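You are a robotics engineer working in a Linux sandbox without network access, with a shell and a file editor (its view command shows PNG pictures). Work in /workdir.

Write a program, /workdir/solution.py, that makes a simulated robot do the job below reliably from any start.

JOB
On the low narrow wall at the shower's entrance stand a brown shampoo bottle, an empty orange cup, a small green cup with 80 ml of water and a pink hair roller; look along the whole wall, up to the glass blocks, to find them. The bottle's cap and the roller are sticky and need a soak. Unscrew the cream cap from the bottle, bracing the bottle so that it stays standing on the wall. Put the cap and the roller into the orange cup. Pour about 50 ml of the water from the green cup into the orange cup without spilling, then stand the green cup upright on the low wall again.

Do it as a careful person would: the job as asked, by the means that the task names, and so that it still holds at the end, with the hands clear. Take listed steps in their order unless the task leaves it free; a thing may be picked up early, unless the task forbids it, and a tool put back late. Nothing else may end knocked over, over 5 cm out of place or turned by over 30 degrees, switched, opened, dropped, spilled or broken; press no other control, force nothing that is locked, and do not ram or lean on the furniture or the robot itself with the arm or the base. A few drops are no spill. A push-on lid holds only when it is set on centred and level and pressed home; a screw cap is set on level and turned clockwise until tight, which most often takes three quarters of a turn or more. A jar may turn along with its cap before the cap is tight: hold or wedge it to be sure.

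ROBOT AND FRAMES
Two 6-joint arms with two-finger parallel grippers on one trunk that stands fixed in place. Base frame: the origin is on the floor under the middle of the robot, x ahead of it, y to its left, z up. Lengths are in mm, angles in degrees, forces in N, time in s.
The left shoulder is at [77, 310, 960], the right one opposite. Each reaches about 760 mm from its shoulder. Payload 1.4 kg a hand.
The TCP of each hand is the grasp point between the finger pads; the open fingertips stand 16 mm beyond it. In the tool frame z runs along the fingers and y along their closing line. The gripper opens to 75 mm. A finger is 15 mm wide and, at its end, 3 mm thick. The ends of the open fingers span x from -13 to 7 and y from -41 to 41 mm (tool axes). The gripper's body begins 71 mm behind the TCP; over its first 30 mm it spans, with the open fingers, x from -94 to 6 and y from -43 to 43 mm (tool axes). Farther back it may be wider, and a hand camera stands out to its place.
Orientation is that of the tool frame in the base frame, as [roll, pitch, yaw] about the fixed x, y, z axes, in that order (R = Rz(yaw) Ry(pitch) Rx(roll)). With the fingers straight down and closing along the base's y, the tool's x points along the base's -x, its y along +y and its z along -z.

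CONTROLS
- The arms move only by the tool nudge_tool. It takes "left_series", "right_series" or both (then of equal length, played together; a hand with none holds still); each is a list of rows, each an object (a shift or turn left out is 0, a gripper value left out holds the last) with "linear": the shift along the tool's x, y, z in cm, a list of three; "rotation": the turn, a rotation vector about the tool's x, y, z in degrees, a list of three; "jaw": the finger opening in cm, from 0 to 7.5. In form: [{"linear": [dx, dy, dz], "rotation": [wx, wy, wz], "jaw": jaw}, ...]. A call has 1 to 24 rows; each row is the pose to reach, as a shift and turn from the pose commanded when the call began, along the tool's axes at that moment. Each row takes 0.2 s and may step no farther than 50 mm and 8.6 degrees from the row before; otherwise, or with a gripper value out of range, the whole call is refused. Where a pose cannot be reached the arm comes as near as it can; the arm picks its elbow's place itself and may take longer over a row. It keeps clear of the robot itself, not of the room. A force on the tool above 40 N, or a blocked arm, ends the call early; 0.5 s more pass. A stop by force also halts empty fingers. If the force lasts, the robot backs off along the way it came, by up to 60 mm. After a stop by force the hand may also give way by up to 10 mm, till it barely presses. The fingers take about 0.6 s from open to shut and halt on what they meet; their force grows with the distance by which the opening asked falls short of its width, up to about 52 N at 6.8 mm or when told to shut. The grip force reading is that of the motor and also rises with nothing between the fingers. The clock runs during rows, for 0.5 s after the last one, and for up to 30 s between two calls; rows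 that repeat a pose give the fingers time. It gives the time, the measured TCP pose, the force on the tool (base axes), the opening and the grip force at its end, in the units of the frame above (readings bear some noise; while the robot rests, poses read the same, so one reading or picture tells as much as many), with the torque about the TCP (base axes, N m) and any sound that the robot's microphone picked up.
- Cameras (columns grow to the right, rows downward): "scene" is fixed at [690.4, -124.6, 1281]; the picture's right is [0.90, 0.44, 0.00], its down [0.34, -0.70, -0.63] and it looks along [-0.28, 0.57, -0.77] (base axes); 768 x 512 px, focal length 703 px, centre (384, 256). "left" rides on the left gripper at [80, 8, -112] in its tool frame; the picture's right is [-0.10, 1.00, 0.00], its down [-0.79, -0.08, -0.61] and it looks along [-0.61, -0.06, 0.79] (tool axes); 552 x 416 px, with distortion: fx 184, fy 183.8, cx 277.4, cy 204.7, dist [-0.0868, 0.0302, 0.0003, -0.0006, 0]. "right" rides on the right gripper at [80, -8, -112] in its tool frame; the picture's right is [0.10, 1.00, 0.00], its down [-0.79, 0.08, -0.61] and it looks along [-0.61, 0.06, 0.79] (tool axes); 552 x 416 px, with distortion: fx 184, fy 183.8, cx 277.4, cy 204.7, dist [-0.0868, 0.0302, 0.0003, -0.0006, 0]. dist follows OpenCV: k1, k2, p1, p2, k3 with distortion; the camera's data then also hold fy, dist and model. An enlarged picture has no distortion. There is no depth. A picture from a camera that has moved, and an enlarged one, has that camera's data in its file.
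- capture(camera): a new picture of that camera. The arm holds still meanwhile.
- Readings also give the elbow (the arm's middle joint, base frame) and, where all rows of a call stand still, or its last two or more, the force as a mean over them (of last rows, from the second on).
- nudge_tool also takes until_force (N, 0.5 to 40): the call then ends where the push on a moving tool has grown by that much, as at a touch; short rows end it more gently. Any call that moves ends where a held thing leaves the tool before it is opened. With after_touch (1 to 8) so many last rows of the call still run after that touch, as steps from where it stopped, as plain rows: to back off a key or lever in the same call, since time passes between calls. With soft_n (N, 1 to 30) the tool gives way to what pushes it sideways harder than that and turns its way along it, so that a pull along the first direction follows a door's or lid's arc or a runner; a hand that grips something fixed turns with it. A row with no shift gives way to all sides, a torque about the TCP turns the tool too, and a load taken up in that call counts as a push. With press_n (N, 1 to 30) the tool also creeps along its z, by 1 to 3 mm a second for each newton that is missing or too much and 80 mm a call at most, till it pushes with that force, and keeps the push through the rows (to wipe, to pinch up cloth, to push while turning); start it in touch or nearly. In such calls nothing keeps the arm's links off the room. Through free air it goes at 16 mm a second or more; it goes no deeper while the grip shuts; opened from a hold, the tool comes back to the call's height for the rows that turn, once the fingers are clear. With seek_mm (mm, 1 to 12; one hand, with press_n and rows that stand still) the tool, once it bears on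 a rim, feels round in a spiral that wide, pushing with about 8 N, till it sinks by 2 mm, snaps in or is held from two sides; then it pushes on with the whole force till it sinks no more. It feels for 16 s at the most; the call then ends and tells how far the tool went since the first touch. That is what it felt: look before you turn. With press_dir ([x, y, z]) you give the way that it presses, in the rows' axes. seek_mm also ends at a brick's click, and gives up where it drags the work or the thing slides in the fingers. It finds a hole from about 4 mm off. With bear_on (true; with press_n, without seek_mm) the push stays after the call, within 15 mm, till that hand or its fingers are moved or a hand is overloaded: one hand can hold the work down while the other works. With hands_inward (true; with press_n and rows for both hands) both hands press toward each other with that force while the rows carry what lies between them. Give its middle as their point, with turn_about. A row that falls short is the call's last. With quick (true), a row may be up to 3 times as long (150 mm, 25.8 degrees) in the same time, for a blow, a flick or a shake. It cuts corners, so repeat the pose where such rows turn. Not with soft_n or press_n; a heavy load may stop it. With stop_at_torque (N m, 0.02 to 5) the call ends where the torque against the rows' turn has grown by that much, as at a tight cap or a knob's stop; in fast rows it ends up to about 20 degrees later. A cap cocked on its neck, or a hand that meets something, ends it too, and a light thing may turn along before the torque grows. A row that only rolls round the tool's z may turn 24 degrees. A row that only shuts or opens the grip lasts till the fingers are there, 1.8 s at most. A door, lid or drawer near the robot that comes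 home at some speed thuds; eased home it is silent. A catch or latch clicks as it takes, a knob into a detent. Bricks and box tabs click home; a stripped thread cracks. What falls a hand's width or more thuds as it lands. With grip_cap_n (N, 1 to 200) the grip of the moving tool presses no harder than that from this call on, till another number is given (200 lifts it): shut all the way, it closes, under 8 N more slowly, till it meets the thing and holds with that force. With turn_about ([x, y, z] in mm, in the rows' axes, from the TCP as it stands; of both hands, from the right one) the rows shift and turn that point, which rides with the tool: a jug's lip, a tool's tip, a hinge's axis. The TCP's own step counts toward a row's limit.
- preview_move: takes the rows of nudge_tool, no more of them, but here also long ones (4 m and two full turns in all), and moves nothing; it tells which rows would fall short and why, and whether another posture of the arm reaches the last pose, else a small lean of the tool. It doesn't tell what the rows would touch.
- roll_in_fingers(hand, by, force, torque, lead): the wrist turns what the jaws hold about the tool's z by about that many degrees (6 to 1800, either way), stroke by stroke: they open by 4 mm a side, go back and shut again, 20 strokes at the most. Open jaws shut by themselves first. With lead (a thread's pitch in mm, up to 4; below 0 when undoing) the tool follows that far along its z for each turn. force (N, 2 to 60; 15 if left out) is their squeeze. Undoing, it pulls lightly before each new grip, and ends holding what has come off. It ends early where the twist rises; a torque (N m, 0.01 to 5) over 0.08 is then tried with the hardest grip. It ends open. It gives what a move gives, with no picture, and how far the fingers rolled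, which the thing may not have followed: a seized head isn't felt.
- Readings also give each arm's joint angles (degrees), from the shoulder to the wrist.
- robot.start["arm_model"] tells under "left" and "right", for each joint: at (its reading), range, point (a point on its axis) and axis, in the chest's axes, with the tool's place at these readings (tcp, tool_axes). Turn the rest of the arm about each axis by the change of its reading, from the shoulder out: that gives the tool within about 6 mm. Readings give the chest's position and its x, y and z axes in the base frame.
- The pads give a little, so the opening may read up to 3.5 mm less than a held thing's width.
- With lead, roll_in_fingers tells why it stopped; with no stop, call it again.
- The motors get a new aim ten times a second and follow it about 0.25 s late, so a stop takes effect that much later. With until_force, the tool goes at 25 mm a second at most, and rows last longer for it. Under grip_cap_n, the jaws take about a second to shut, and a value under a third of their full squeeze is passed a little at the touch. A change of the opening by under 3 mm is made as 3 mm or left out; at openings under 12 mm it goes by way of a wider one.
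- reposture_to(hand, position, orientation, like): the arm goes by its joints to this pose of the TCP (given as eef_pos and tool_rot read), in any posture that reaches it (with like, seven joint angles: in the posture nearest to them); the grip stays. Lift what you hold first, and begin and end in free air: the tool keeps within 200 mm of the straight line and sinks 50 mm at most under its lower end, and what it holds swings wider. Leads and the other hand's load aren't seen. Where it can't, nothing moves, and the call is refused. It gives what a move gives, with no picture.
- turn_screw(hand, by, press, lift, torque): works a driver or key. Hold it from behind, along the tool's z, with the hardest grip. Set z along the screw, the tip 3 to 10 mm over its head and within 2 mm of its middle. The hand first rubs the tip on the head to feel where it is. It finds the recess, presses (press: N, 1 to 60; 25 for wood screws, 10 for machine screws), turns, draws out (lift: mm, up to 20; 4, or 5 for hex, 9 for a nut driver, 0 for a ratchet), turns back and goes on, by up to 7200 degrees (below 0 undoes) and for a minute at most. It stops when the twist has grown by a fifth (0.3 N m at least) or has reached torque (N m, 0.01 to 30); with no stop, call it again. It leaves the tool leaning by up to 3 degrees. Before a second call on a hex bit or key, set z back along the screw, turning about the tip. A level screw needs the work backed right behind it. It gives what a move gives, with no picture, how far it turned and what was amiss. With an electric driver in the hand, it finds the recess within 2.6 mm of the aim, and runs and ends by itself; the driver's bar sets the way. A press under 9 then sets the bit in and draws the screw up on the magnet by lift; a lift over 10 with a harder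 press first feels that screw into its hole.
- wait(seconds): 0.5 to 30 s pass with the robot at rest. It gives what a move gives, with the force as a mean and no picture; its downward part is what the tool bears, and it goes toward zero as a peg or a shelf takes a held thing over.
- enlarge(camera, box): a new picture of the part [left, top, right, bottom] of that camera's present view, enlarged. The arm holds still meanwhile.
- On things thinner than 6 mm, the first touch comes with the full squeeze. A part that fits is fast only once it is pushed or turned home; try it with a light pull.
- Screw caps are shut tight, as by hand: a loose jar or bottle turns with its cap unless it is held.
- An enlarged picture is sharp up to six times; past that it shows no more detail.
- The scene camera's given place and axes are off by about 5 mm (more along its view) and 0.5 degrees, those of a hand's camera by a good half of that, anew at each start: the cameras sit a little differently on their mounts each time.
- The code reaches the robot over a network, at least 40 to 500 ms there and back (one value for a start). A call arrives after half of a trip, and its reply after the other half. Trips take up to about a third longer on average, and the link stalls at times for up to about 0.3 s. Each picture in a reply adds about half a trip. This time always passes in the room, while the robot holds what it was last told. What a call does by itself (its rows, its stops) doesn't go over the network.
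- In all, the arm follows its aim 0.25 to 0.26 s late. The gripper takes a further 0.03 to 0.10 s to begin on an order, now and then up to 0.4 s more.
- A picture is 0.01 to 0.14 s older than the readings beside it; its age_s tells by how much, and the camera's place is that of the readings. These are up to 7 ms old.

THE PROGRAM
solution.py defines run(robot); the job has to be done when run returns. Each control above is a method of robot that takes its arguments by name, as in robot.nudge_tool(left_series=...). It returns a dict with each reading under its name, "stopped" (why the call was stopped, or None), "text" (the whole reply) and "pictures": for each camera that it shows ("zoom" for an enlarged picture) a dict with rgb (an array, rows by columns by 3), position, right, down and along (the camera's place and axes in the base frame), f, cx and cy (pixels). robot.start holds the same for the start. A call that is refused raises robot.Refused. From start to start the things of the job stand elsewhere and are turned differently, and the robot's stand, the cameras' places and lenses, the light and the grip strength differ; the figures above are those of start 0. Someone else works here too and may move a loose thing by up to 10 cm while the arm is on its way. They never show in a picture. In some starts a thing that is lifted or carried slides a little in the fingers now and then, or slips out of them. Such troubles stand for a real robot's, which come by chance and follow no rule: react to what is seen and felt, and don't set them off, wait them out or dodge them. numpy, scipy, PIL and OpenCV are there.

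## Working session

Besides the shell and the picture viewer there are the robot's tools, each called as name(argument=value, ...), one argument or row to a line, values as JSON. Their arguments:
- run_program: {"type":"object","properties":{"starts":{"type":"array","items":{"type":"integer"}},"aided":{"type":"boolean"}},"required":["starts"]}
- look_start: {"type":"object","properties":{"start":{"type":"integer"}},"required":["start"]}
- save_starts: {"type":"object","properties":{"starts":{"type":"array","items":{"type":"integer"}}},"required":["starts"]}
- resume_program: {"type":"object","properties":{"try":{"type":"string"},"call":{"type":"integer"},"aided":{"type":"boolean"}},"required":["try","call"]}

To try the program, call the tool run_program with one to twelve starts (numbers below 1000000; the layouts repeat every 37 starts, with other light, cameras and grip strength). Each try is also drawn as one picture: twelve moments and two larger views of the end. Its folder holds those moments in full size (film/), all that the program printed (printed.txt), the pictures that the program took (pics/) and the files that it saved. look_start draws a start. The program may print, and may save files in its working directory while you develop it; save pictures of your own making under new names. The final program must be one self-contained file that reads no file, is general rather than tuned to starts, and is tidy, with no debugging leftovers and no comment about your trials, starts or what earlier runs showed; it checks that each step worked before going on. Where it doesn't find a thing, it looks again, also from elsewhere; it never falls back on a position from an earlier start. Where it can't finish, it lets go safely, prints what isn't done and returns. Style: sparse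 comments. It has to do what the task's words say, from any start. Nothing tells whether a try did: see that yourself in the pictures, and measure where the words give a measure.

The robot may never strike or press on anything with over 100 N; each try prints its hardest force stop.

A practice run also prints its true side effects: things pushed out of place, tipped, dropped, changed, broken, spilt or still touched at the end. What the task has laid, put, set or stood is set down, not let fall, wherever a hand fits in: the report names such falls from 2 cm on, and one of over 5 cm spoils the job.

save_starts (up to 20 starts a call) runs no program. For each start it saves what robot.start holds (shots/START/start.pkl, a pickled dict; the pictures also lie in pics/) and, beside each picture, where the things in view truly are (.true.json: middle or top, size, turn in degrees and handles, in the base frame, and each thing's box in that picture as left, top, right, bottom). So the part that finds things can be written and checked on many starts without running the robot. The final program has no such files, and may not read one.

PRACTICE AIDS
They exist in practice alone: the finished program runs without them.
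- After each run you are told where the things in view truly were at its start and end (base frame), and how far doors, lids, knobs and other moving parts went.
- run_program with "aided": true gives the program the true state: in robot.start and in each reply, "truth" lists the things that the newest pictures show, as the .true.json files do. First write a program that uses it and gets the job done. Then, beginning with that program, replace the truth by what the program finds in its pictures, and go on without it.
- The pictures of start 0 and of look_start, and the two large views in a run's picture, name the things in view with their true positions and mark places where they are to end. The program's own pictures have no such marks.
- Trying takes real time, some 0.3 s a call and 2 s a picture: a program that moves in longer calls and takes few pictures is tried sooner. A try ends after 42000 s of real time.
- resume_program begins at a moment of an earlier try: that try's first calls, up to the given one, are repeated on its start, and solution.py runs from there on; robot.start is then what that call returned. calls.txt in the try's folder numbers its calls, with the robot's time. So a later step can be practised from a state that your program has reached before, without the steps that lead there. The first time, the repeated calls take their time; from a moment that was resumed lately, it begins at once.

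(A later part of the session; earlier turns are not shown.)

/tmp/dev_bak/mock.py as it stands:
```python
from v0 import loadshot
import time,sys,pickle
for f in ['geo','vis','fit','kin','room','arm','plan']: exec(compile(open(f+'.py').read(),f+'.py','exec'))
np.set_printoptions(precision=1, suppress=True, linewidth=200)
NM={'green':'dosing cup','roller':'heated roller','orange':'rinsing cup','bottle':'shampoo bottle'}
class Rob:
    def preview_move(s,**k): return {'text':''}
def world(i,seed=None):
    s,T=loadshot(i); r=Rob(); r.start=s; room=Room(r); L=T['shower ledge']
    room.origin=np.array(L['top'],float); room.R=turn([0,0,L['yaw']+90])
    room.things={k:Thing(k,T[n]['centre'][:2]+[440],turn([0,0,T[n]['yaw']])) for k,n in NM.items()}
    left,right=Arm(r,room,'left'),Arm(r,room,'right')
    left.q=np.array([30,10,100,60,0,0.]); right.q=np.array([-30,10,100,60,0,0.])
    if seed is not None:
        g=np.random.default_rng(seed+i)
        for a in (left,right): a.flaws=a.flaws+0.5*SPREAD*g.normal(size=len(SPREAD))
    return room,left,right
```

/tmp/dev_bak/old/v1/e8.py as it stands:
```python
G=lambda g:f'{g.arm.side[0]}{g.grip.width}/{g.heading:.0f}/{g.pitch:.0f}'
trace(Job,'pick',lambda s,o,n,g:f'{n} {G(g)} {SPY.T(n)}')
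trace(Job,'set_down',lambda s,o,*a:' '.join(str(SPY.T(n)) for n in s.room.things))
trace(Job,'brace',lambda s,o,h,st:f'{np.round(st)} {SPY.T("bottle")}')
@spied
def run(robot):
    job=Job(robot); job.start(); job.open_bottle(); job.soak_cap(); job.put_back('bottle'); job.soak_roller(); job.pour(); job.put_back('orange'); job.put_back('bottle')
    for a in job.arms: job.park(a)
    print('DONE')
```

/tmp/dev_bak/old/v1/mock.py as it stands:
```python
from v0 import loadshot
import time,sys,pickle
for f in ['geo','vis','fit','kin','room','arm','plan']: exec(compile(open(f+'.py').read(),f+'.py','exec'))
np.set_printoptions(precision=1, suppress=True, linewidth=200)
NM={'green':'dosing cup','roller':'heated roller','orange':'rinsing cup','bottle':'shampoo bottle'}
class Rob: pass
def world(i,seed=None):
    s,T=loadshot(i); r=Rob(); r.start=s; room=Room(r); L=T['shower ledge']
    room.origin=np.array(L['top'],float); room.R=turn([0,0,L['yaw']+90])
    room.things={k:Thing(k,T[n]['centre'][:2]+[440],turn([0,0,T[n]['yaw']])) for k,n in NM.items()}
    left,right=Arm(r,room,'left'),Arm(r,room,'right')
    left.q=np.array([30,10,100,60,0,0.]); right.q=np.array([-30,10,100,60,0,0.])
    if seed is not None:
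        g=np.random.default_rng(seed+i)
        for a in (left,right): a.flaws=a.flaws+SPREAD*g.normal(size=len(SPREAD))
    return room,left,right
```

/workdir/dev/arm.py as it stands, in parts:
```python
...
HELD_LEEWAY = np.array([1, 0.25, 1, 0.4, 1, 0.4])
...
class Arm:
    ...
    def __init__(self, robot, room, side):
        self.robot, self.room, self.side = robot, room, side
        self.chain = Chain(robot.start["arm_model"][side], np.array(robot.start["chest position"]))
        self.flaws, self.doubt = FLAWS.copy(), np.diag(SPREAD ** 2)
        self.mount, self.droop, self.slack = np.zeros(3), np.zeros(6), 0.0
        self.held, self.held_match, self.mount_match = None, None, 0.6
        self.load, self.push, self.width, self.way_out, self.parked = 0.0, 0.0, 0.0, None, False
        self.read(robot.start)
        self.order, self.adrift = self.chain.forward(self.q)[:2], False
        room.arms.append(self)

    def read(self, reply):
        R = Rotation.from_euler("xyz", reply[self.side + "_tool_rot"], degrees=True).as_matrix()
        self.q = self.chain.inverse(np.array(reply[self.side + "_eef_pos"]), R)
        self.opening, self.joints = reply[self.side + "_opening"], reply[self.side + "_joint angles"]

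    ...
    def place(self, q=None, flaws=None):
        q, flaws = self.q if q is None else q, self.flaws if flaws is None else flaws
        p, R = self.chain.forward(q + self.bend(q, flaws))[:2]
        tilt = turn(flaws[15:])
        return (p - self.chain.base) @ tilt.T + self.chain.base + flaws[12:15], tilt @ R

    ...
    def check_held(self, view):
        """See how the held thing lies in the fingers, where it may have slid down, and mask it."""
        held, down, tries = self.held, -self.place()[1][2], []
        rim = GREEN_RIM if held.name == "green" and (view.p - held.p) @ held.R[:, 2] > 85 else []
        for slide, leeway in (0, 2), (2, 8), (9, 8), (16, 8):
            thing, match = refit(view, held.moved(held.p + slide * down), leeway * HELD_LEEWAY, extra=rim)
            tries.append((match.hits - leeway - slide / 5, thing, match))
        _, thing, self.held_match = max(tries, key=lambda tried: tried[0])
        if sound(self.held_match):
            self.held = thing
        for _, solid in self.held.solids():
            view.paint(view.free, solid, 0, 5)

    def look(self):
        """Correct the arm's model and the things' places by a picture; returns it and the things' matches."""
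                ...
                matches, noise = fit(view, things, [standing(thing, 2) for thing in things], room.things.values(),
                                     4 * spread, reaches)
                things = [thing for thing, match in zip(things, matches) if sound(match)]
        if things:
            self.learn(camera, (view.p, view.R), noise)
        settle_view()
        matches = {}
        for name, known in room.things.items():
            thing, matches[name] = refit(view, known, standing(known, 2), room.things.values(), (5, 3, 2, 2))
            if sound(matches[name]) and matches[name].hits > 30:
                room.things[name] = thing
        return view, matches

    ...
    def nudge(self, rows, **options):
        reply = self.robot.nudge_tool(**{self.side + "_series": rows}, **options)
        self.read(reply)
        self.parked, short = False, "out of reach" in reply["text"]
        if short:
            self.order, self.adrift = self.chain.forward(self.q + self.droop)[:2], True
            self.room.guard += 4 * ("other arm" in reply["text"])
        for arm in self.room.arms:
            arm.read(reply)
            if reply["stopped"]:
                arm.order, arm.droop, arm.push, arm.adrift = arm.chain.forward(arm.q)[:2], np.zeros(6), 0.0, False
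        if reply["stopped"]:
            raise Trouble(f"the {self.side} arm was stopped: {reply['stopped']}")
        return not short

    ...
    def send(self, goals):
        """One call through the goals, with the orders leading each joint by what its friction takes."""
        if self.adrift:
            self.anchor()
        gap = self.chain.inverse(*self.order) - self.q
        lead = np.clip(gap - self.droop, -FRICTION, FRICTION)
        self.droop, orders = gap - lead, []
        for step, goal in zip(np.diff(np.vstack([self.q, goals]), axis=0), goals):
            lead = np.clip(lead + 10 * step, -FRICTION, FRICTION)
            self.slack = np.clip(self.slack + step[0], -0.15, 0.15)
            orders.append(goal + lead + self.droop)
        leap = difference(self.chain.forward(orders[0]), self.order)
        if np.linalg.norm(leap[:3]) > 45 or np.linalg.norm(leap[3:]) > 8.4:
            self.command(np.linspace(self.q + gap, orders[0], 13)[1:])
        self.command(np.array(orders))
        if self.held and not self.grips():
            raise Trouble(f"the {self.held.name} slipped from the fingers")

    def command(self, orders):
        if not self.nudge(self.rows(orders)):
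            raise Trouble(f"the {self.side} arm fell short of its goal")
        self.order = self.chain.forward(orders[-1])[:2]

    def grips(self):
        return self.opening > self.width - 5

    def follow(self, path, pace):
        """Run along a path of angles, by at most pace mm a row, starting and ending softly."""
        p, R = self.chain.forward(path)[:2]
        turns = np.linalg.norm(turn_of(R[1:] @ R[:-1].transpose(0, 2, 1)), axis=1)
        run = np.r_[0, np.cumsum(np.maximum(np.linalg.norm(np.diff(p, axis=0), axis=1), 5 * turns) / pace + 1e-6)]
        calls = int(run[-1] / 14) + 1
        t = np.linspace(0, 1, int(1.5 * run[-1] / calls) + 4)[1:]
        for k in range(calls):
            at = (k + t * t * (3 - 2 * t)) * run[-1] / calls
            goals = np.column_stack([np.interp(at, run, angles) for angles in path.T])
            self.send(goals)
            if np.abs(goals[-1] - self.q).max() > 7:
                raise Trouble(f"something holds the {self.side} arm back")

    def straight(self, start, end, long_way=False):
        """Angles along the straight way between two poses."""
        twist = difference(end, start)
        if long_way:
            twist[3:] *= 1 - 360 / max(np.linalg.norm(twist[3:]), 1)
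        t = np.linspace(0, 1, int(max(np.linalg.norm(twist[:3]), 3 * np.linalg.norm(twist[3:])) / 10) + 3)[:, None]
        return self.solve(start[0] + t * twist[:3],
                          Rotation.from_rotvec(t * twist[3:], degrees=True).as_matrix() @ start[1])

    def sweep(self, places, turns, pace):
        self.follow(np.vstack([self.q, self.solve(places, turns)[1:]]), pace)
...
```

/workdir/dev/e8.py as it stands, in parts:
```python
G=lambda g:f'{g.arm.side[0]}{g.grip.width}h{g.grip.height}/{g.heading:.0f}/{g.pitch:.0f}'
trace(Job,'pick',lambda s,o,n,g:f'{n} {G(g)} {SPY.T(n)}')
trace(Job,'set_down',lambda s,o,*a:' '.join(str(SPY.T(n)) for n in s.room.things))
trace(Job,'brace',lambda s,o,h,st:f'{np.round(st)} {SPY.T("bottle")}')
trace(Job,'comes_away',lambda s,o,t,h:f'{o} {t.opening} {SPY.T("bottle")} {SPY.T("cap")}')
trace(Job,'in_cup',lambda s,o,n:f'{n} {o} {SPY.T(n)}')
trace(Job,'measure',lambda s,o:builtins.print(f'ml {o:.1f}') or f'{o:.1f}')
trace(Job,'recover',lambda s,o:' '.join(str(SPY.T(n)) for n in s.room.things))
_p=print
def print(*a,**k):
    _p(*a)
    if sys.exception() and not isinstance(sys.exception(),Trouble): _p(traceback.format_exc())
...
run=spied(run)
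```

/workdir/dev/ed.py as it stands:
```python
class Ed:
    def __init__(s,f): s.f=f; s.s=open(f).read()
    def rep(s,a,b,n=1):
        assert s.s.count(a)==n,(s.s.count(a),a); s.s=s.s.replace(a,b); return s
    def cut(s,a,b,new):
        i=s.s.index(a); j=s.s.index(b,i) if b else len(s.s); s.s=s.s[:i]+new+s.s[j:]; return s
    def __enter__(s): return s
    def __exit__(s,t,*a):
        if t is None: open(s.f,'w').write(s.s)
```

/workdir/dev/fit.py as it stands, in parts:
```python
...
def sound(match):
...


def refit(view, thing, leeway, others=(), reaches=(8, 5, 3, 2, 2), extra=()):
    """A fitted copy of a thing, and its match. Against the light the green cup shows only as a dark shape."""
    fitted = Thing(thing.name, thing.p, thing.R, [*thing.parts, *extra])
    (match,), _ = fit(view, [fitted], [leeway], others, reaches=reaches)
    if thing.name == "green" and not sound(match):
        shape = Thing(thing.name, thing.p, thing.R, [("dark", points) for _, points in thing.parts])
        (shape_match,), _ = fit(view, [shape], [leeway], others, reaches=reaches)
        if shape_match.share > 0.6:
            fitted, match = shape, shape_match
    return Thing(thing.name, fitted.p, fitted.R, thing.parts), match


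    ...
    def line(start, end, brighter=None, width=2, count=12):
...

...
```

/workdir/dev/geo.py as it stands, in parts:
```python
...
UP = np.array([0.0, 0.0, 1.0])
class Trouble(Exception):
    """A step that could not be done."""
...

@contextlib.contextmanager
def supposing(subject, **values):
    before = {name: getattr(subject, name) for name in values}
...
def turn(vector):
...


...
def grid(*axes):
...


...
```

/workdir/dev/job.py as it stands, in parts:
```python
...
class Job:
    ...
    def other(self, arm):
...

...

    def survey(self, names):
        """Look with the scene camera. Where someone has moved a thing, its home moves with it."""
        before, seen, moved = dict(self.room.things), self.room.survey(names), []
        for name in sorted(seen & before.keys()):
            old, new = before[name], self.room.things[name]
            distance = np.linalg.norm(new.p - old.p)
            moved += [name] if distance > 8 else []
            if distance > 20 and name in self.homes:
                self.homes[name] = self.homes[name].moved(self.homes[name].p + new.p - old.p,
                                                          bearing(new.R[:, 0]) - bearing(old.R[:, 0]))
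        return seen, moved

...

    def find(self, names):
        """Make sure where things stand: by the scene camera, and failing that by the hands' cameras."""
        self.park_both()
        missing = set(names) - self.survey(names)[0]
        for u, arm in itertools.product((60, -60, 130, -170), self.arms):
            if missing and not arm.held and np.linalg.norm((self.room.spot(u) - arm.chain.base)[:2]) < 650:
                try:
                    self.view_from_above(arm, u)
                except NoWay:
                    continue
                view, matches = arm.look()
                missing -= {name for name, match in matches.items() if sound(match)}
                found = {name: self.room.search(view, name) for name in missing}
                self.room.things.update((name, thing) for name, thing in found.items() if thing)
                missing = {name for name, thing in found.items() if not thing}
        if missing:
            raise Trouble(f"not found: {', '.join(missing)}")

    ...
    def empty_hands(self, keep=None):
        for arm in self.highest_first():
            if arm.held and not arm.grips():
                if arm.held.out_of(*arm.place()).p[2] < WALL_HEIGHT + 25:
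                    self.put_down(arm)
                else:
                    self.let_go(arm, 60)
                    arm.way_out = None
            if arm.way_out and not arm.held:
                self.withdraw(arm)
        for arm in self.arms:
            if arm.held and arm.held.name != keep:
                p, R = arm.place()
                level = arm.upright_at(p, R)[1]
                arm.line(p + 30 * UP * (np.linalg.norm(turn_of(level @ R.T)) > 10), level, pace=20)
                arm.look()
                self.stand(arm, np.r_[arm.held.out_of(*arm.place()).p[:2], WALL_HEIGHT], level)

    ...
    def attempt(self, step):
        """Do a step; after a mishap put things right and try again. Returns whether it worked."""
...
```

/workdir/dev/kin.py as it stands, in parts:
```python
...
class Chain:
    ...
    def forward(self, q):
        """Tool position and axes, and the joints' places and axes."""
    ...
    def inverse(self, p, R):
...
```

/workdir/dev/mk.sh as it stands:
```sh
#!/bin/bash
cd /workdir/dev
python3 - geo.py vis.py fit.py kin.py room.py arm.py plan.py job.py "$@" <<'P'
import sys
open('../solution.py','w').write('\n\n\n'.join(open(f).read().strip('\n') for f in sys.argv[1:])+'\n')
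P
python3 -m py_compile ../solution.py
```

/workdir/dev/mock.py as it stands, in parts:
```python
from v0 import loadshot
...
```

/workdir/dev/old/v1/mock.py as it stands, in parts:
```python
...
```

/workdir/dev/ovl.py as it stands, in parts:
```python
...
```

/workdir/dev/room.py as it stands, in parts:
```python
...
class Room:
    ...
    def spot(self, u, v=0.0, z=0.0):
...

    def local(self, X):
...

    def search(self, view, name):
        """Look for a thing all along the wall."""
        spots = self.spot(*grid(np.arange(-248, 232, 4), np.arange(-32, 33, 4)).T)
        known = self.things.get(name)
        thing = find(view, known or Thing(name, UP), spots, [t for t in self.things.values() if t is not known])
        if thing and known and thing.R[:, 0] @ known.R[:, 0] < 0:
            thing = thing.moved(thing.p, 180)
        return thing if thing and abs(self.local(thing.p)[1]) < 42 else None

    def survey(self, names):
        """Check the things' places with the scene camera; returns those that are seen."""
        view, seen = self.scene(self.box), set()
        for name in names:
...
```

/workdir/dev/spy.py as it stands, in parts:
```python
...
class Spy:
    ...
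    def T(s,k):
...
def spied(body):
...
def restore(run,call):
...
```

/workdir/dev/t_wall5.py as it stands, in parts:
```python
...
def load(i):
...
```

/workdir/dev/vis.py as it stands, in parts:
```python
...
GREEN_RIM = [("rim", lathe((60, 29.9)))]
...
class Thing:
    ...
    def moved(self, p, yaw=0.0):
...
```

```bash
cd /workdir/dev; cat > /tmp/e.py <<'E'
from ed import Ed
with Ed('fit.py') as e:
    e.rep('reaches=(8, 5, 3, 2, 2), extra=()):','reaches=(8, 5, 3, 2, 2), rim=False):')
    e.rep('''    fitted = Thing(thing.name, thing.p, thing.R, [*thing.parts, *extra])
''','''    rim = rim and thing.name == "green" and (view.p - thing.p) @ thing.R[:, 2] > 85
    fitted = Thing(thing.name, thing.p, thing.R, thing.parts + (GREEN_RIM if rim else []))
''')
with Ed('geo.py') as e:
    e.rep('''@contextlib.contextmanager
def supposing''','''class Blocked(Trouble):
    """A move on which an arm has met something."""


@contextlib.contextmanager
def supposing''')
with Ed('room.py') as e:
    e.cut('    def search(self','    def survey(self','''    def search(self, view, name):
        """Look for a thing all along the wall, wherever no other thing stands."""
        known = self.things.get(name)
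        others = [thing for thing in self.things.values() if thing is not known]
        spots = self.spot(*grid(np.arange(-248, 232, 4), np.arange(-32, 33, 4)).T)
        vacant = lambda X: np.all([np.linalg.norm(X - other.p, axis=-1) > 36 for other in others], 0)
        thing = find(view, known or Thing(name, UP), spots[vacant(spots)] if others else spots, others)
        if thing and known and thing.R[:, 0] @ known.R[:, 0] < 0:
            thing = thing.moved(thing.p, 180)
        return thing if thing and abs(self.local(thing.p)[1]) < 42 and vacant(thing.p) else None

''')
with Ed('arm.py') as e:
    e.rep('''        rim = GREEN_RIM if held.name == "green" and (view.p - held.p) @ held.R[:, 2] > 85 else []
''','')
    e.rep('leeway * HELD_LEEWAY, extra=rim)','leeway * HELD_LEEWAY, rim=True)')
    e.rep('room.things.values(), (5, 3, 2, 2))','room.things.values(), (5, 3, 2, 2), rim=True)')
    e.rep('''            raise Trouble(f"the {self.side} arm was stopped: {reply['stopped']}")''','''            raise Blocked(f"the {self.side} arm was stopped: {reply['stopped']}")''')
    e.rep('''        self.command(np.array(orders))
''','''        self.trail = np.vstack([self.chain.inverse(*self.order), orders])
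        self.command(self.trail[1:])
''')
    e.rep("self.order, self.adrift = self.chain.forward(self.q)[:2], False","self.order, self.trail, self.adrift = self.chain.forward(self.q)[:2], self.q[None], False")
    e.rep('''            self.send(goals)
            if np.abs(goals[-1] - self.q).max() > 7:
                raise Trouble(f"something holds the {self.side} arm back")
''','''            try:
                self.send(goals)
                if np.abs(goals[-1] - self.q).max() > 7:
                    raise Blocked(f"something holds the {self.side} arm back")
            except Blocked:
                self.back_off()
                raise

    def back_off(self):
        """Go back along the last call's way, unless what ended that call was the loss of the held thing."""
        if not self.held or self.grips():
            reached = np.abs(self.trail - self.chain.inverse(*self.order)).sum(1).argmin()
            self.command(self.trail[reached::-1][:24])
''')
with Ed('job.py') as e:
    e.cut('''                view, matches = arm.look()
                missing -=''','        if missing:\n            raise Trouble(f"not found','''                missing -= self.look_for(arm, missing)
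''')
    e.rep('''    def find(self, names):''','''    def look_for(self, arm, names):
        """Look with a hand's camera, also for things that don't show where they were; returns those that are seen."""
        view, matches = arm.look()
        seen = {name for name, match in matches.items() if sound(match)}
        for name in sorted(set(names) - seen):
            thing = self.room.search(view, name)
            if thing:
                self.room.things[name] = thing
                seen.add(name)
        return seen

    def find(self, names):''')
    e.rep('''level, pace=20)
                arm.look()
''','''level, pace=20)
                self.look_for(arm, self.room.things)
''')
E
PYTHONPATH=. python3 /tmp/e.py; sed -n '/def look_for/,/def stand_off/p' job.py; grep -h "!!" ../runs/*/trace.txt | sed -E 's/^ *!! [0-9]+ //' | cut -c1-130 | sed -E 's/[0-9]+/N/g' | sort | uniq -c | sort -rn | head
```

```text
    def look_for(self, arm, names):
        """Look with a hand's camera, also for things that don't show where they were; returns those that are seen."""
        view, matches = arm.look()
        seen = {name for name, match in matches.items() if sound(match)}
        for name in sorted(set(names) - seen):
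            thing = self.room.search(view, name)
            if thing:
                self.room.things[name] = thing
                seen.add(name)
        return seen

    def find(self, names):
        """Make sure where things stand: by the scene camera, and failing that by the hands' cameras."""
        self.park_both()
        missing = set(names) - self.survey(names)[0]
        for u, arm in itertools.product((60, -60, 130, -170), self.arms):
            if missing and not arm.held and np.linalg.norm((self.room.spot(u) - arm.chain.base)[:2]) < 650:
                try:
                    self.view_from_above(arm, u)
                except NoWay:
                    continue
                missing -= self.look_for(arm, missing)
        if missing:
            raise Trouble(f"not found: {', '.join(missing)}")

    def stand_off(self, arm, p, R, height=205):
    362 preview_move None ['left hand would fall short: row N (row N: joint N at its end (N is at the shoulder); short by N.N mm and N.N 
     79 preview_move None ['left hand would fall short: row N, N (row N: joint N at its end (N is at the shoulder); short by N.N mm and N
     53 preview_move None ['left hand would fall short: row N (row N: the arm would meet the other arm; short by N.N mm and N.N degrees
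     41 preview_move None ['left hand would fall short: row N, N (row N: the arm would meet the other arm; short by N.N mm and N.N degr
     36 preview_move None ['left hand would fall short: row N, N, N, N (row N: joint N at its end (N is at the shoulder); short by N.N mm
     29 preview_move None ['left hand would fall short: row N, N, N, N (row N: the arm would meet the other arm; short by N.N mm and 
     28 preview_move None ["right hand would fall short: row N, N, N, N, N, N, N, N, N, N, N, N, N, N, N, N, N, N, N, N, N, N
     28 preview_move None ["left hand would fall short: row N, N, N, N, N, N, N, N, N, N, N, N, N, N, N, N, N, N, N, N, N, N,
     27 preview_move None ['left hand would fall short: row N, N, N, N, N (row N: the arm would meet the other arm; short by N.N mm 
     26 preview_move None ["right hand would fall short: row N (row N: the arm would meet the robot's body; short by N.N mm and N.N degr
```

```bash
cd /workdir/dev; cat e19.py; cat > e20.py <<'E'
def body(robot):
    job=restore('050_start52',441); job.room.wall_score=5
    for a in job.arms: a.read(robot.start); a.trail=a.q[None]
    arm=job.left; room=job.room
    real=room.things['orange']
    # a wrong belief on purpose, to see the arm back off from what it meets
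    room.things['orange']=real.moved(room.spot(200,0))
    p,R=arm.place()
    arm.line(p+[30,-30,110],R)
    try:
        arm.line(np.r_[real.p[:2]+[28,28],p[2]+110],R)
        arm.line(np.r_[real.p[:2]+[28,28],p[2]+50],R)
    except Trouble as t: print('T',t)
    print('after',arm.place()[0],arm.droop,SPY.T('orange'),SPY.T('green'))
    job.upset=True
    print(job.attempt(job.pour),job.attempt(job.tidy),job.attempt(job.leave))
run=spied(body)
E
./mk.sh spy.py e8.py e20.py
```

```text
def body(robot):
    job=restore('044_start52',428); room=job.room; arm=job.left
    log=pickle.load(open('/workdir/runs/044_start52/log.pkl','rb'))[1]
    arm.jaw(0,40); builtins.print(arm.opening, robot.log[-1][2]['left_grasp_force'])
    o=robot.nudge_tool(**log[429][1]); builtins.print(o['stopped'],o['left_opening'],o['left_eef_pos'],robot.T('green'))
    o=robot.wait(seconds=2); builtins.print(o['stopped'],o['left_opening'],robot.T('green'))
run=spied(body)
```

resume_program(
  try="050_start52",
  call=441,
  aided=true,
)

```text
start 52: the program ran to its end; ended at 1766 s after 580 calls; force stops 0; side effects: rinse cup tipped; spilled 51 ml or g; rinse cup was pushed out of place; something was spilt; picture: runs/051_start52/film.png
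truly, at the start (base frame, mm): shampoo bottle middle [347.0, 301.0, 521.0], turned 111.0 degrees; shampoo bottle cap middle [347.0, 301.0, 615.0], turned 110.0 degrees; rinsing cup middle [345.0, 128.0, 488.0], turned -125.0 degrees; heated roller middle [354.0, 32.0, 470.0], turned 69.0 degrees; dosing cup middle [350.0, 220.0, 470.0], turned 0.0 degrees; shower ledge top [350.0, 180.0, 440.0], turned 0.0 degrees
truly, at the end (base frame, mm): shampoo bottle middle [349.0, 302.0, 521.0], turned 112.0 degrees; shampoo bottle cap middle [587.0, 283.0, 50.0], turned 12.0 degrees; rinsing cup middle [585.0, 280.0, 60.0], turned -62.0 degrees; heated roller middle [536.0, 220.0, 48.0], turned 67.0 degrees; dosing cup middle [360.0, 203.0, 470.0], turned 11.0 degrees; shower ledge top [350.0, 180.0, 440.0], turned 0.0 degrees; washing machine program dial middle [675.0, -475.0, 776.0], turned to -0.0 degrees (shut 0.0, open 315.0); washing machine soap drawer middle [766.0, -294.0, 770.0], slid to 0.0 (shut 0.0, open 200.0)
truly, parts that move: washing machine soap drawer slides from 0 (shut) to 200 (open) mm: 0 at the start, 0 to 0 on the way, 0 at the end; washing machine program dial turns from 0 (shut) to 315 (open) degrees: -0 at the start, -0 to -0 on the way, -0 at the end
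ml 61.1
ml 10.8
194 Trouble: the orange does not show where it was
261 Trouble: the fingers did not close on the orange as they should
325 Trouble: the orange does not show where it was
397 Trouble: the fingers did not close on the orange as they should
459 Trouble: the orange does not show where it was
532 Trouble: the fingers did not close on the orange as they should
```

```bash
cd /workdir/runs/051_start52; cut -c1-230 trace.txt | head -120
```

```text
[1 672s cpu0.0] l line [395.9 105.3 587.8] miss [ 0.8  2.8 -0.7  0.2 -0.   0.2]
[2 674s cpu0.0] l line [392.3  88.2 587.8] miss [ 0.7  0.6  0.7  0.2 -0.2 -0.1]
[3 677s cpu0.0] l line [392.3  88.2 527.8] miss [  8.6 -11.7  35.7  -2.5   2.4   0.7]
after [400.9  76.5 563.5] [-0.1 -0.5 -0.1  0.  -0.5 -0.2] orange[361, 56, 487] y-127 t0 green[398, 73, 565] y81 t4
[5 679s cpu0.3]  survey unseen {'orange'} moved 
[6 681s cpu0.0] l line [400.9  76.3 563.5] miss [ 0.5 -1.   0.2 -1.3  0.7  0.5]
[7 681s] l look held 0.77/116 [-6.5 -0.1 31.1] [ 10.6  -0.2 -56.3] o0.00/0 b0.98/93 vague 1.3 jump [-0.9 -0.4  1.7 -0.2  0.3  0.1] things 0.0 1.2
  !! 10 nudge_tool None ['heard: thud']
[10 689s cpu0.1] l travel q [-18.  91.  81.  13. -10. -56.] err [-0.36, 0.11, 0.3, -0.18, 0.64, -0.28]
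[11 689s cpu0.2]  survey unseen {'orange'} moved 
[12 689s] l look held 0.66/99 [-7.9 -0.3 21.7] [ 13.7  -0.1 -55.6] o0.00/0 b1.00/48 vague 1.7 jump [ 0.2  0.3 -0.1  0.  -0.1 -0. ] things 0.0 1.1
[14 693s cpu0.0] l line [355.5 141.  469. ] miss [ 0.1 -0.2 -0.1 -0.  -0.  -0.1]
[15 693s] l look held 0.78/112 [-16.5  -2.3  18.9] [ 21.6   1.9 -53. ] o0.00/0 b1.00/37 vague 1.7 jump [ 0.6  0.1 -0.3  0.  -0.2 -0. ] things 0.0 0.2
[17 698s cpu0.0] l line [350.4 138.2 469.8] miss [ 1.  -0.9  0.3 -0.3 -0.1  0.3]
[19 700s cpu0.0] l line [350.4 138.2 465.8] miss [-0.8  0.6  0.  -0.1  0.3 -0. ]
[20 702s cpu0.0] l line [350.4 138.2 461.8] miss [ 1.9 -0.7  3.1  0.1  0.1 -0.1]
[21 704s cpu0.0] l jaw (75,) 74.6
[24 707s] l look o0.00/0 b1.00/50 g1.00/88 vague 1.3 jump [-0.  -0.1 -1.2 -0.  -0.1 -0. ] things 0.0 0.4 1.5
CK 466 after set_down
[25 707s cpu1.0]  set_down orange[585, 280, 60] y-62 t86 bottle[349, 302, 521] y112 t0 green[357, 140, 470] y91 t0
[29 722s cpu0.8] l travel q [ 28. -43. 127.  68.  -9. -42.] err [0.02, 0.25, 0.22, -0.18, 0.05, 0.15]
[30 722s cpu0.2]  survey unseen {'orange'} moved 
[34 736s cpu0.1] l travel q [  3.  22. 149.  -2. -16.  54.] err [0.17, 0.1, 0.38, 0.03, -0.06, 0.36]
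[35 736s] l look o0.00/0 b0.97/67 g0.67/30 vague 1.9 jump [-0.6  2.6  1.2 -0.1 -0.  -0.1] things 0.0 3.3 0.0
[37 741s cpu0.0] l travel q [ -6. -32. 123.  60.   8.  48.] err [0.08, -0.07, 0.25, -0.53, -0.2, -0.08]
[41 753s cpu0.1] r travel q [ 60.  73.  55.  37.  13. -88.] err [0.14, -0.29, 0.31, -0.42, 0.15, -0.29]
[42 753s] r look o0.00/0 b0.75/47 g0.80/66 vague 2.0 jump [ 0.7  0.6  2.6 -0.1  0.1 -0.1] things 0.0 1.9 1.4
[45 763s cpu0.0] r travel q [ -2.   9. 118.  53.  -1. -51.] err [0.23, -0.14, -0.26, 0.24, -0.23, -0.22]
[47 768s cpu0.0] l travel q [-26.  25. 144.  -7.  -9.  26.] err [-0.07, 0.41, 0.3, -0.12, 0.09, -0.03]
[48 768s] l look o0.00/0 b0.92/48 g0.68/45 vague 2.2 jump [-0.1 -0.1  0.1  0.  -0.1  0. ] things 0.0 1.1 1.6
[50 774s cpu0.0] l travel q [ -6. -32. 123.  60.   8.  48.] err [0.4, -0.29, 0.13, -0.24, -0.31, 0.54]
[53 782s cpu0.0] r travel q [ 62.  45. 104.  11.  -2. -42.] err [0.23, 0.11, -0.41, 0.69, -0.19, 0.36]
[54 782s] r look o0.00/0 b0.97/30 g0.84/38 vague 2.4 jump [-1.7 -0.  -0.3 -0.1  0.1  0.1] things 0.0 0.0 2.2
[57 790s cpu0.0] r travel q [ -2.  10. 118.  53.  -1. -51.] err [-0.2, -0.45, -0.12, 0.17, 0.01, -0.38]
[59 795s cpu0.0] l travel q [ -3.  37. 120.  24.  -0.  36.] err [-0.0, 0.26, -0.41, 0.32, -0.02, -0.1]
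[60 795s] l look o0.00/0 b0.83/40 g0.68/21 vague 2.4 jump [-0.7  0.4  2.  -0.1  0.2  0.1] things 0.0 0.6 0.0
[62 800s cpu0.0] l travel q [-32.  50. 109.   9. -16.   3.] err [-0.08, 0.25, -0.23, 0.24, 0.14, -0.0]
[63 800s] l look o0.00/0 b0.00/0 g0.91/86 vague 2.1 jump [ 1.1 -1.9 -3.2 -0.  -0.1  0. ] things 0.0 0.0 2.0
[66 808s cpu0.0] l travel q [  7. -39. 123.  67.   1.  -0.] err [0.54, -0.44, 0.11, -0.34, -0.47, 0.15]
[68 814s cpu0.0] r travel q [ 47.  34. 125.   1.  -0.   1.] err [0.05, -0.04, 0.2, 0.25, 0.22, -0.22]
[69 814s] r look o0.02/1 b0.92/22 g0.77/24 vague 2.8 jump [-1.4  0.7 -0.2 -0.1 -0.1  0. ] things 0.0 0.0 0.0
[69 814s cpu7.8]  recover orange[585, 280, 60] y-62 t86 bottle[349, 302, 521] y112 t0 green[357, 140, 470] y91 t0
[71 819s cpu0.0] r travel q [ -9.   4. 125.  52.  -1.   2.] err [0.25, -0.02, 0.01, -0.05, -0.42, 0.72]
[72 819s cpu0.1]  survey unseen  moved 
[73 819s cpu0.5]  measure 61.1
[74 823s cpu0.0] l jaw (75,) 74.6
[77 830s cpu0.0] l travel q [-17.  56. 103.  28.  -9. -55.] err [-0.16, 0.42, -0.47, -0.22, 0.01, -0.1]
[78 830s cpu0.2]  survey unseen {'orange'} moved 
[79 830s] l look o0.00/0 b1.00/31 g1.00/52 vague 2.2 jump [-0.1  0.3 -1.9  0.2 -0.  -0.1] things 0.0 0.5 0.7
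[81 835s cpu0.0] l travel q [-17.  84.  86.  16.  -9. -55.] err [-0.12, 0.06, 0.01, -0.16, 0.18, -0.23]
[82 835s cpu0.2]  survey unseen {'orange', 'green'} moved 
[83 837s cpu0.0] l line [366.4 148.8 526.2] miss [ 0.5 -0.2  0.3 -0.   0.1 -0. ]
[84 837s] l look o0.00/0 b0.93/77 g0.94/101 vague 1.5 jump [-0.1 -1.6  1.8 -0.   0.1 -0. ] things 0.0 2.2 0.6
[85 839s cpu0.0] l line [362.9 145.8 496.6] miss [-0.3  0.8  0.1 -0.  -0.   0.4]
[86 839s] l look o0.00/0 b1.00/50 g0.86/89 vague 1.4 jump [-0.2  0.1  0.2  0.   0.1 -0. ] things 0.0 0.4 0.9
[90 845s cpu0.0] l line [359.3 142.1 472. ] miss [ 0.3  0.3 -0.4  0.1 -0.3  0.1]
[91 845s] l look o0.00/0 b1.00/40 g0.78/74 vague 1.3 jump [-0.4 -0.1  0.  -0.   0.   0. ] things 0.0 0.5 0.8
[93 848s cpu0.0] l line [360.  142.2 472. ] miss [ 0.8  0.1 -0.3 -0.1 -0.2 -0.1]
[94 850s cpu0.0] l jaw (0, 32) 53.8
[96 852s cpu0.0] l line [359.3 142.8 477.4] miss [-0.4  0.5  0.7 -0.  -0.1  0. ]
[97 852s] l look held 0.83/121 [-5.5 -0.2 31.2] [ 10.4  -0.  -56.3] o0.00/0 b1.00/44 vague 1.4 jump [-0.2  0.1  0.   0.   0.1  0. ] things 0.0 0.4
CK 538 after pick
[97 852s cpu1.7]  pick green l57h32/40/100 green[356, 140, 476] y91 t0
[100 862s cpu0.1] l travel q [-20.  93.  61.  32. -10. -58.] err [-0.31, -0.28, 0.52, 0.1, 0.25, -0.23]
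[101 862s cpu0.2]  survey unseen {'orange'} moved 
[102 862s] l look held 0.81/118 [-5.3 -0.3 31.1] [ 10.1   0.1 -56.4] o0.00/0 b1.00/67 vague 1.7 jump [ 1.2 -0.1 -0.5 -0.  -0.3 -0. ] things 0.0 0.4
[105 870s cpu0.2]  survey unseen {'orange'} moved 
[106 870s] l look held 0.71/106 [-5.5 -0.4 32.1] [ 10.2  -0.  -56.4] o0.03/3 b0.97/107 vague 1.5 jump [-0.5  0.8  0.3  0.1  0.2 -0. ] things 0.0 1.3
[111 876s cpu0.1] l line [406.8  95.7 560.9] miss [-0.  -0.4 -0.1  0.  -0.2 -0.1]
[116 887s] l look held 0.79/111 [-5.5 -0.5 31.3] [ 10.4   0.1 -56.3] o0.00/0 b1.00/65 vague 1.5 jump [ 0.9 -0.2 -0.2 -0.1 -0.2  0. ] things 0.0 0.8
[119 897s cpu0.1] l travel q [-18.  91.  81.  14. -10. -56.] err [-0.13, -0.11, -0.35, 0.23, 0.2, -0.11]
[120 897s cpu0.2]  survey unseen {'orange'} moved 
[121 897s] l look held 0.83/124 [-5.4 -0.4 31.2] [ 10.4   0.2 -56.3] o0.00/0 b1.00/51 vague 1.7 jump [-0.4  0.3 -0.3  0.1  0.1  0.1] things 0.0 0.4
[125 903s cpu0.0] l line [357.6 142.7 477.6] miss [ 0.8 -0.5 -0.3 -0.2 -0.3 -0.1]
[126 903s] l look held 0.85/126 [-5.7 -0.6 31.4] [ 10.4   0.1 -56.3] o0.00/0 b1.00/44 vague 1.7 jump [-0.2  0.  -0.  -0.   0.1 -0. ] things 0.0 0.2
[127 905s cpu0.0] l line [357.3 142.8 477.9] miss [ 0.3  1.4 -0.4  0.4  0.2  0.4]
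[128 906s cpu0.0] l line [357.3 142.8 473.9] miss [ 1.4  0.5  0.3 -0.  -0.3 -0.1]
[129 908s cpu0.0] l line [357.3 142.8 469.9] miss [-0.8 -0.1  1.5  0.1  0.2 -0.2]
[130 910s cpu0.0] l jaw (75,) 74.9
[133 913s] l look o0.00/0 b0.91/75 g0.97/94 vague 1.3 jump [ 0.  -0.1  0.2 -0.   0.  -0. ] things 0.0 0.5 0.6
CK 575 after set_down
[134 913s cpu0.9]  set_down orange[585, 280, 60] y-62 t86 bottle[349, 302, 521] y112 t0 green[354, 138, 470] y91 t0
[138 927s cpu0.7] l travel q [ 28. -43. 127.  68.  -9. -43.] err [0.11, 0.17, 0.65, -0.2, -0.17, 0.23]
[139 927s cpu0.2]  survey unseen  moved 
[140 927s cpu1.3]  measure 10.8
[141 930s cpu0.0] l jaw (75,) 74.9
[144 939s cpu0.1] l travel q [-22.  52. 114.  15.  -1. -70.] err [0.06, 0.43, -0.51, 0.57, -0.05, -0.19]
[145 939s cpu0.2]  survey unseen {'orange'} moved 
[146 939s] l look o0.00/0 b1.00/13 g0.79/52 vague 2.3 jump [-0.3  0.7  0.1  0.1  0.  -0. ] things 0.0 0.0 0.4
[148 943s cpu0.0] l travel q [-22.  79.  99.   2.  -1. -70.] err [0.07, 0.2, 0.04, -0.01, -0.23, -0.16]
[149 943s cpu0.2]  survey unseen {'orange', 'green'} moved 
[150 945s cpu0.0] l line [356.3 141.3 527. ] miss [ 0.2 -0.5 -0.8 -0.  -0.3 -0.3]
[151 945s] l look o0.00/0 b0.84/32 g0.81/90 vague 1.6 jump [-0.6 -0.2  0.1 -0.   0.1  0. ] things 0.0 0.3 0.7
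[156 952s cpu0.0] l line [356.8 141.8 497. ] miss [-4.4  2.7  0.3  0.3  0.5  0.2]
[157 952s] l look o0.00/0 b0.92/48 g0.75/79 vague 1.4 jump [ 0.  -0.2  0.3  0.  -0.   0. ] things 0.0 0.1 0.3
[160 956s cpu0.0] l line [356.6 141.9 472. ] miss [ 0.5 -0.1 -0.4  0.   0.1  0.2]
[161 956s] l look o0.00/0 b0.97/33 g0.68/69 vague 1.3 jump [ 0.1 -0.1  0.4  0.  -0.1 -0.1] things 0.0 0.1 0.4
[162 958s cpu0.0] l line [356.7 142.3 472. ] miss [-0.8  0.2  0.2  0.   0.1 -0.2]
[163 960s cpu0.0] l jaw (0, 32) 55.1
[166 964s cpu0.0] l line [354.7 142.8 477.9] miss [ 0.5 -0.3  0.4  0.   0.  -0.1]
[167 964s] l look held 0.67/108 [-1.  -0.3 31.6] [  0.5  -0.4 -57.3] o0.00/0 b0.96/48 vague 1.5 jump [-0.3 -0.3 -0.2 -0.1  0.1  0. ] things 0.0 0.4
CK 608 after pick
[167 964s cpu1.7]  pick green l57h32/50/90 green[353, 139, 476] y91 t0
[171 980s] l look held 0.47/70 [-2.7 -0.  32.6] [  0.5  -0.1 -57.3] o0.00/0 b0.00/0 vague 1.8 jump [ 0.3 -0.4 -0.1 -0.1 -0.1  0.1] things 0.0 0.0
[173 983s cpu0.0] l line [360.9 205.8 478.6] miss [ 0.9  0.7  0.3 -0.1  0.   0. ]
[174 983s] l look held 0.49/76 [-4.5  0.1 32.9] [  1.6  -0.2 -57.3] o0.00/0 b0.00/0 vague 2.1 jump [ 0.4 -0.1 -0.1 -0.  -0.1 -0. ] things 0.0 0.0
[176 986s cpu0.0] l line [359.8 206.3 479.1] miss [0.4 0.4 0.8 0.1 0.  0.3]
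[177 988s cpu0.0] l line [359.8 206.3 475.1] miss [ 0.6  0.1 -1.3  0.1 -0.   0. ]
[178 989s cpu0.0] l line [359.8 206.3 471.1] miss [ 3.  -0.1  0.7 -0.   0.   0. ]
[179 991s cpu0.0] l jaw (75,) 74.9
[182 994s] l look o0.00/0 b0.57/30 g0.79/84 vague 1.4 jump [ 0.3  0.3  0.4 -0.1 -0.1 -0.1] things 0.0 0.0 2.2
CK 624 after set_down
[183 994s cpu0.9]  set_down orange[585, 280, 60] y-62 t86 bottle[349, 302, 521] y112 t0 green[360, 203, 470] y11 t0
[184 996s cpu0.0] l jaw (75,) 74.9
[186 999s cpu0.0] l travel q [-41.  62.  87.  32.  -1.  21.] err [0.15, 0.16, -0.09, 0.41, -0.23, -0.07]
[187 999s cpu0.2]  survey unseen {'orange'} moved 
[188 999s] l look o0.00/0 b0.00/0 g0.75/52 vague 1.9 jump [-0.3  0.3 -0.2 -0.   0.1  0.1] things 0.0 0.0 0.9
[190 1003s cpu0.0] l travel q [-41.  78.  78.  24.  -1.  21.] err [0.02, -0.58, 0.38, -0.28, 0.08, 0.04]
[191 1003s cpu0.2]  survey unseen {'orange'} moved 
[192 1005s cpu0.0] l line [364.1  59.3 575. ] miss [ 0.1 -0.9 -0.5 -0.1 -0.  -0. ]
```

View /workdir/runs/051_start52/film.png

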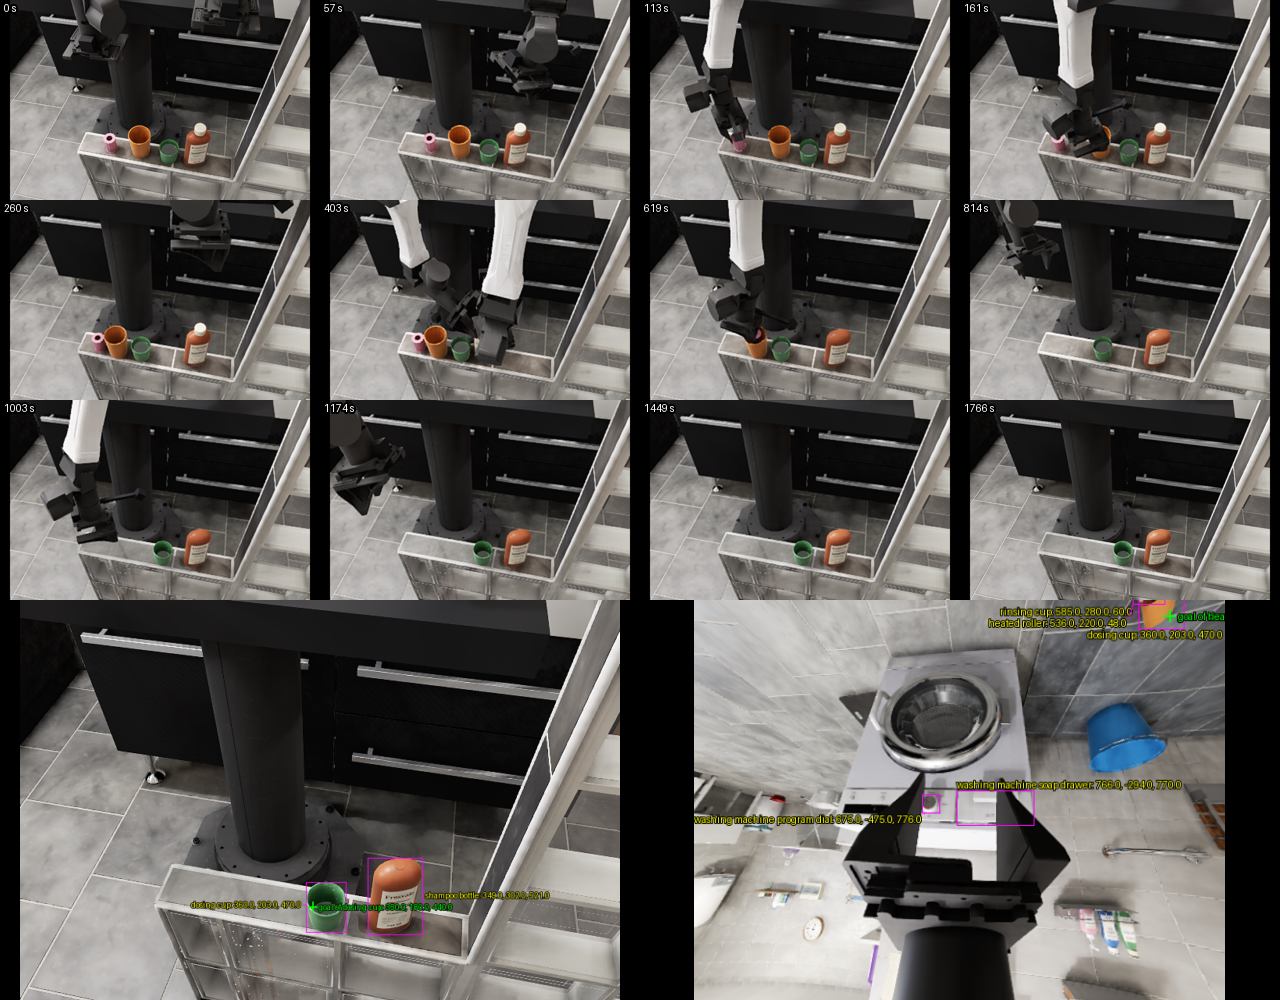

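```bash
cd /workdir/dev; cat > t_miss.py <<'E'
import glob,pickle,sys
from mock import *
rows=[]
for d in sorted(glob.glob('/workdir/runs/050_*')+glob.glob('/workdir/runs/044_*')+glob.glob('/workdir/runs/041_*')):
    if d.endswith(('50_start52','44_start46','44_start52')): continue
    start,log=pickle.load(open(d+'/log.pkl','rb'))
    pose=lambda o,s:(np.array(o[s+'_eef_pos']),Rotation.from_euler('xyz',o[s+'_tool_rot'],degrees=True).as_matrix())
    order={s:pose(start,s) for s in('left','right')}; last=start
    for i,(n,kw,o) in enumerate(log):
        if n=='reposture_to': order[kw['hand']]=(np.array(kw['position']),Rotation.from_euler('xyz',kw['orientation'],degrees=True).as_matrix())
        if n=='nudge_tool':
            s=[k for k in kw if 'series' in k][0][:-7]; r=kw[s+'_series'][-1]; p0,R0=order[s]
            order[s]=(p0+R0@np.array(r.get('linear',[0,0,0]))*10,R0@turn(r.get('rotation',[0,0,0])))
            if 'linear' in r:
                g0=pose(last,s)[0]-p0; g1=pose(o,s)[0]-order[s][0]
                f=np.array(o[s+'_contact_force'])
                rows.append((np.linalg.norm(g1),g1[2],np.linalg.norm(g1-g0),(g1-g0)[2],np.linalg.norm(f),f[2],len(kw[s+'_series']),d[-11:],i+1))
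        if 'left_eef_pos' in o: last=o
A=np.array([r[:7] for r in rows]); print(len(A))
for k,name in enumerate(['gap','gapz','dgap','dgapz','force','fz']): print(name,np.percentile(A[:,k],[0,0.1,1,50,99,99.9,100]))
for k in 0,1,2,3:
    print(k,[(round(float(rows[j][k])),rows[j][6:]) for j in np.argsort(-A[:,k])[:8]])
E
python3 t_miss.py; python3 - <<'E'
import pickle
start,log=pickle.load(open('/workdir/runs/051_start52/log.pkl','rb'))
for n,kw,o in log[:4]: print(n,o['left_eef_pos'],o['left_contact_force'])
E
python3 ovl.py 051_start52 7
```

```text
9222
gap [ 0.2  0.5  1.1  5.2 25.9 57.6 65.2]
gapz [-45.1 -29.6 -14.6  -1.8   6.4  44.7  52. ]
dgap [ 0.   0.2  0.5  3.8 26.2 71.4 79.2]
dgapz [-65.  -55.6 -11.9  -0.   13.3  51.1  57.7]
force [ 0.2  0.3  0.6  3.3 10.2 13.9 18. ]
fz [-12.8  -8.9  -6.7  -0.2   6.    8.9  13. ]
0 [(65, (8, '/041_start0', 257)), (62, (8, '041_start17', 153)), (61, (8, '050_start67', 189)), (61, (8, '050_start60', 109)), (59, (8, '050_start62', 194)), (59, (8, '/041_start1', 95)), (59, (8, '041_start14', 112)), (58, (8, '050_start46', 247))]
1 [(52, (8, '/041_start0', 257)), (50, (8, '041_start17', 153)), (48, (8, '041_start14', 112)), (47, (8, '050_start60', 109)), (47, (8, '050_start67', 189)), (46, (8, '050_start62', 194)), (46, (8, '/041_start1', 95)), (45, (8, '050_start73', 277))]
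2 [(79, (8, '/041_start0', 330)), (75, (8, '050_start62', 260)), (74, (8, '044_start76', 264)), (74, (8, '050_start73', 369)), (74, (8, '041_start17', 214)), (73, (8, '041_start14', 185)), (73, (8, '050_start67', 257)), (73, (8, '050_start73', 277))]
3 [(58, (8, '050_start73', 277)), (56, (8, '041_start17', 153)), (55, (8, '/041_start0', 257)), (55, (8, '044_start76', 188)), (54, (8, '050_start62', 194)), (54, (8, '041_start14', 112)), (53, (8, '/041_start1', 95)), (52, (8, '044_start47', 190))]
nudge_tool [389.5, 102.7, 587.2] [2.7, -0.4, -4.8]
nudge_tool [385.8, 83.3, 588.8] [-1.8, 1.2, 1.4]
nudge_tool [393.6, 70.7, 564.2] [-3.8, 4.0, 18.1]
wait [393.6, 70.5, 564.2] [-1.4, 3.3, 17.4]
```

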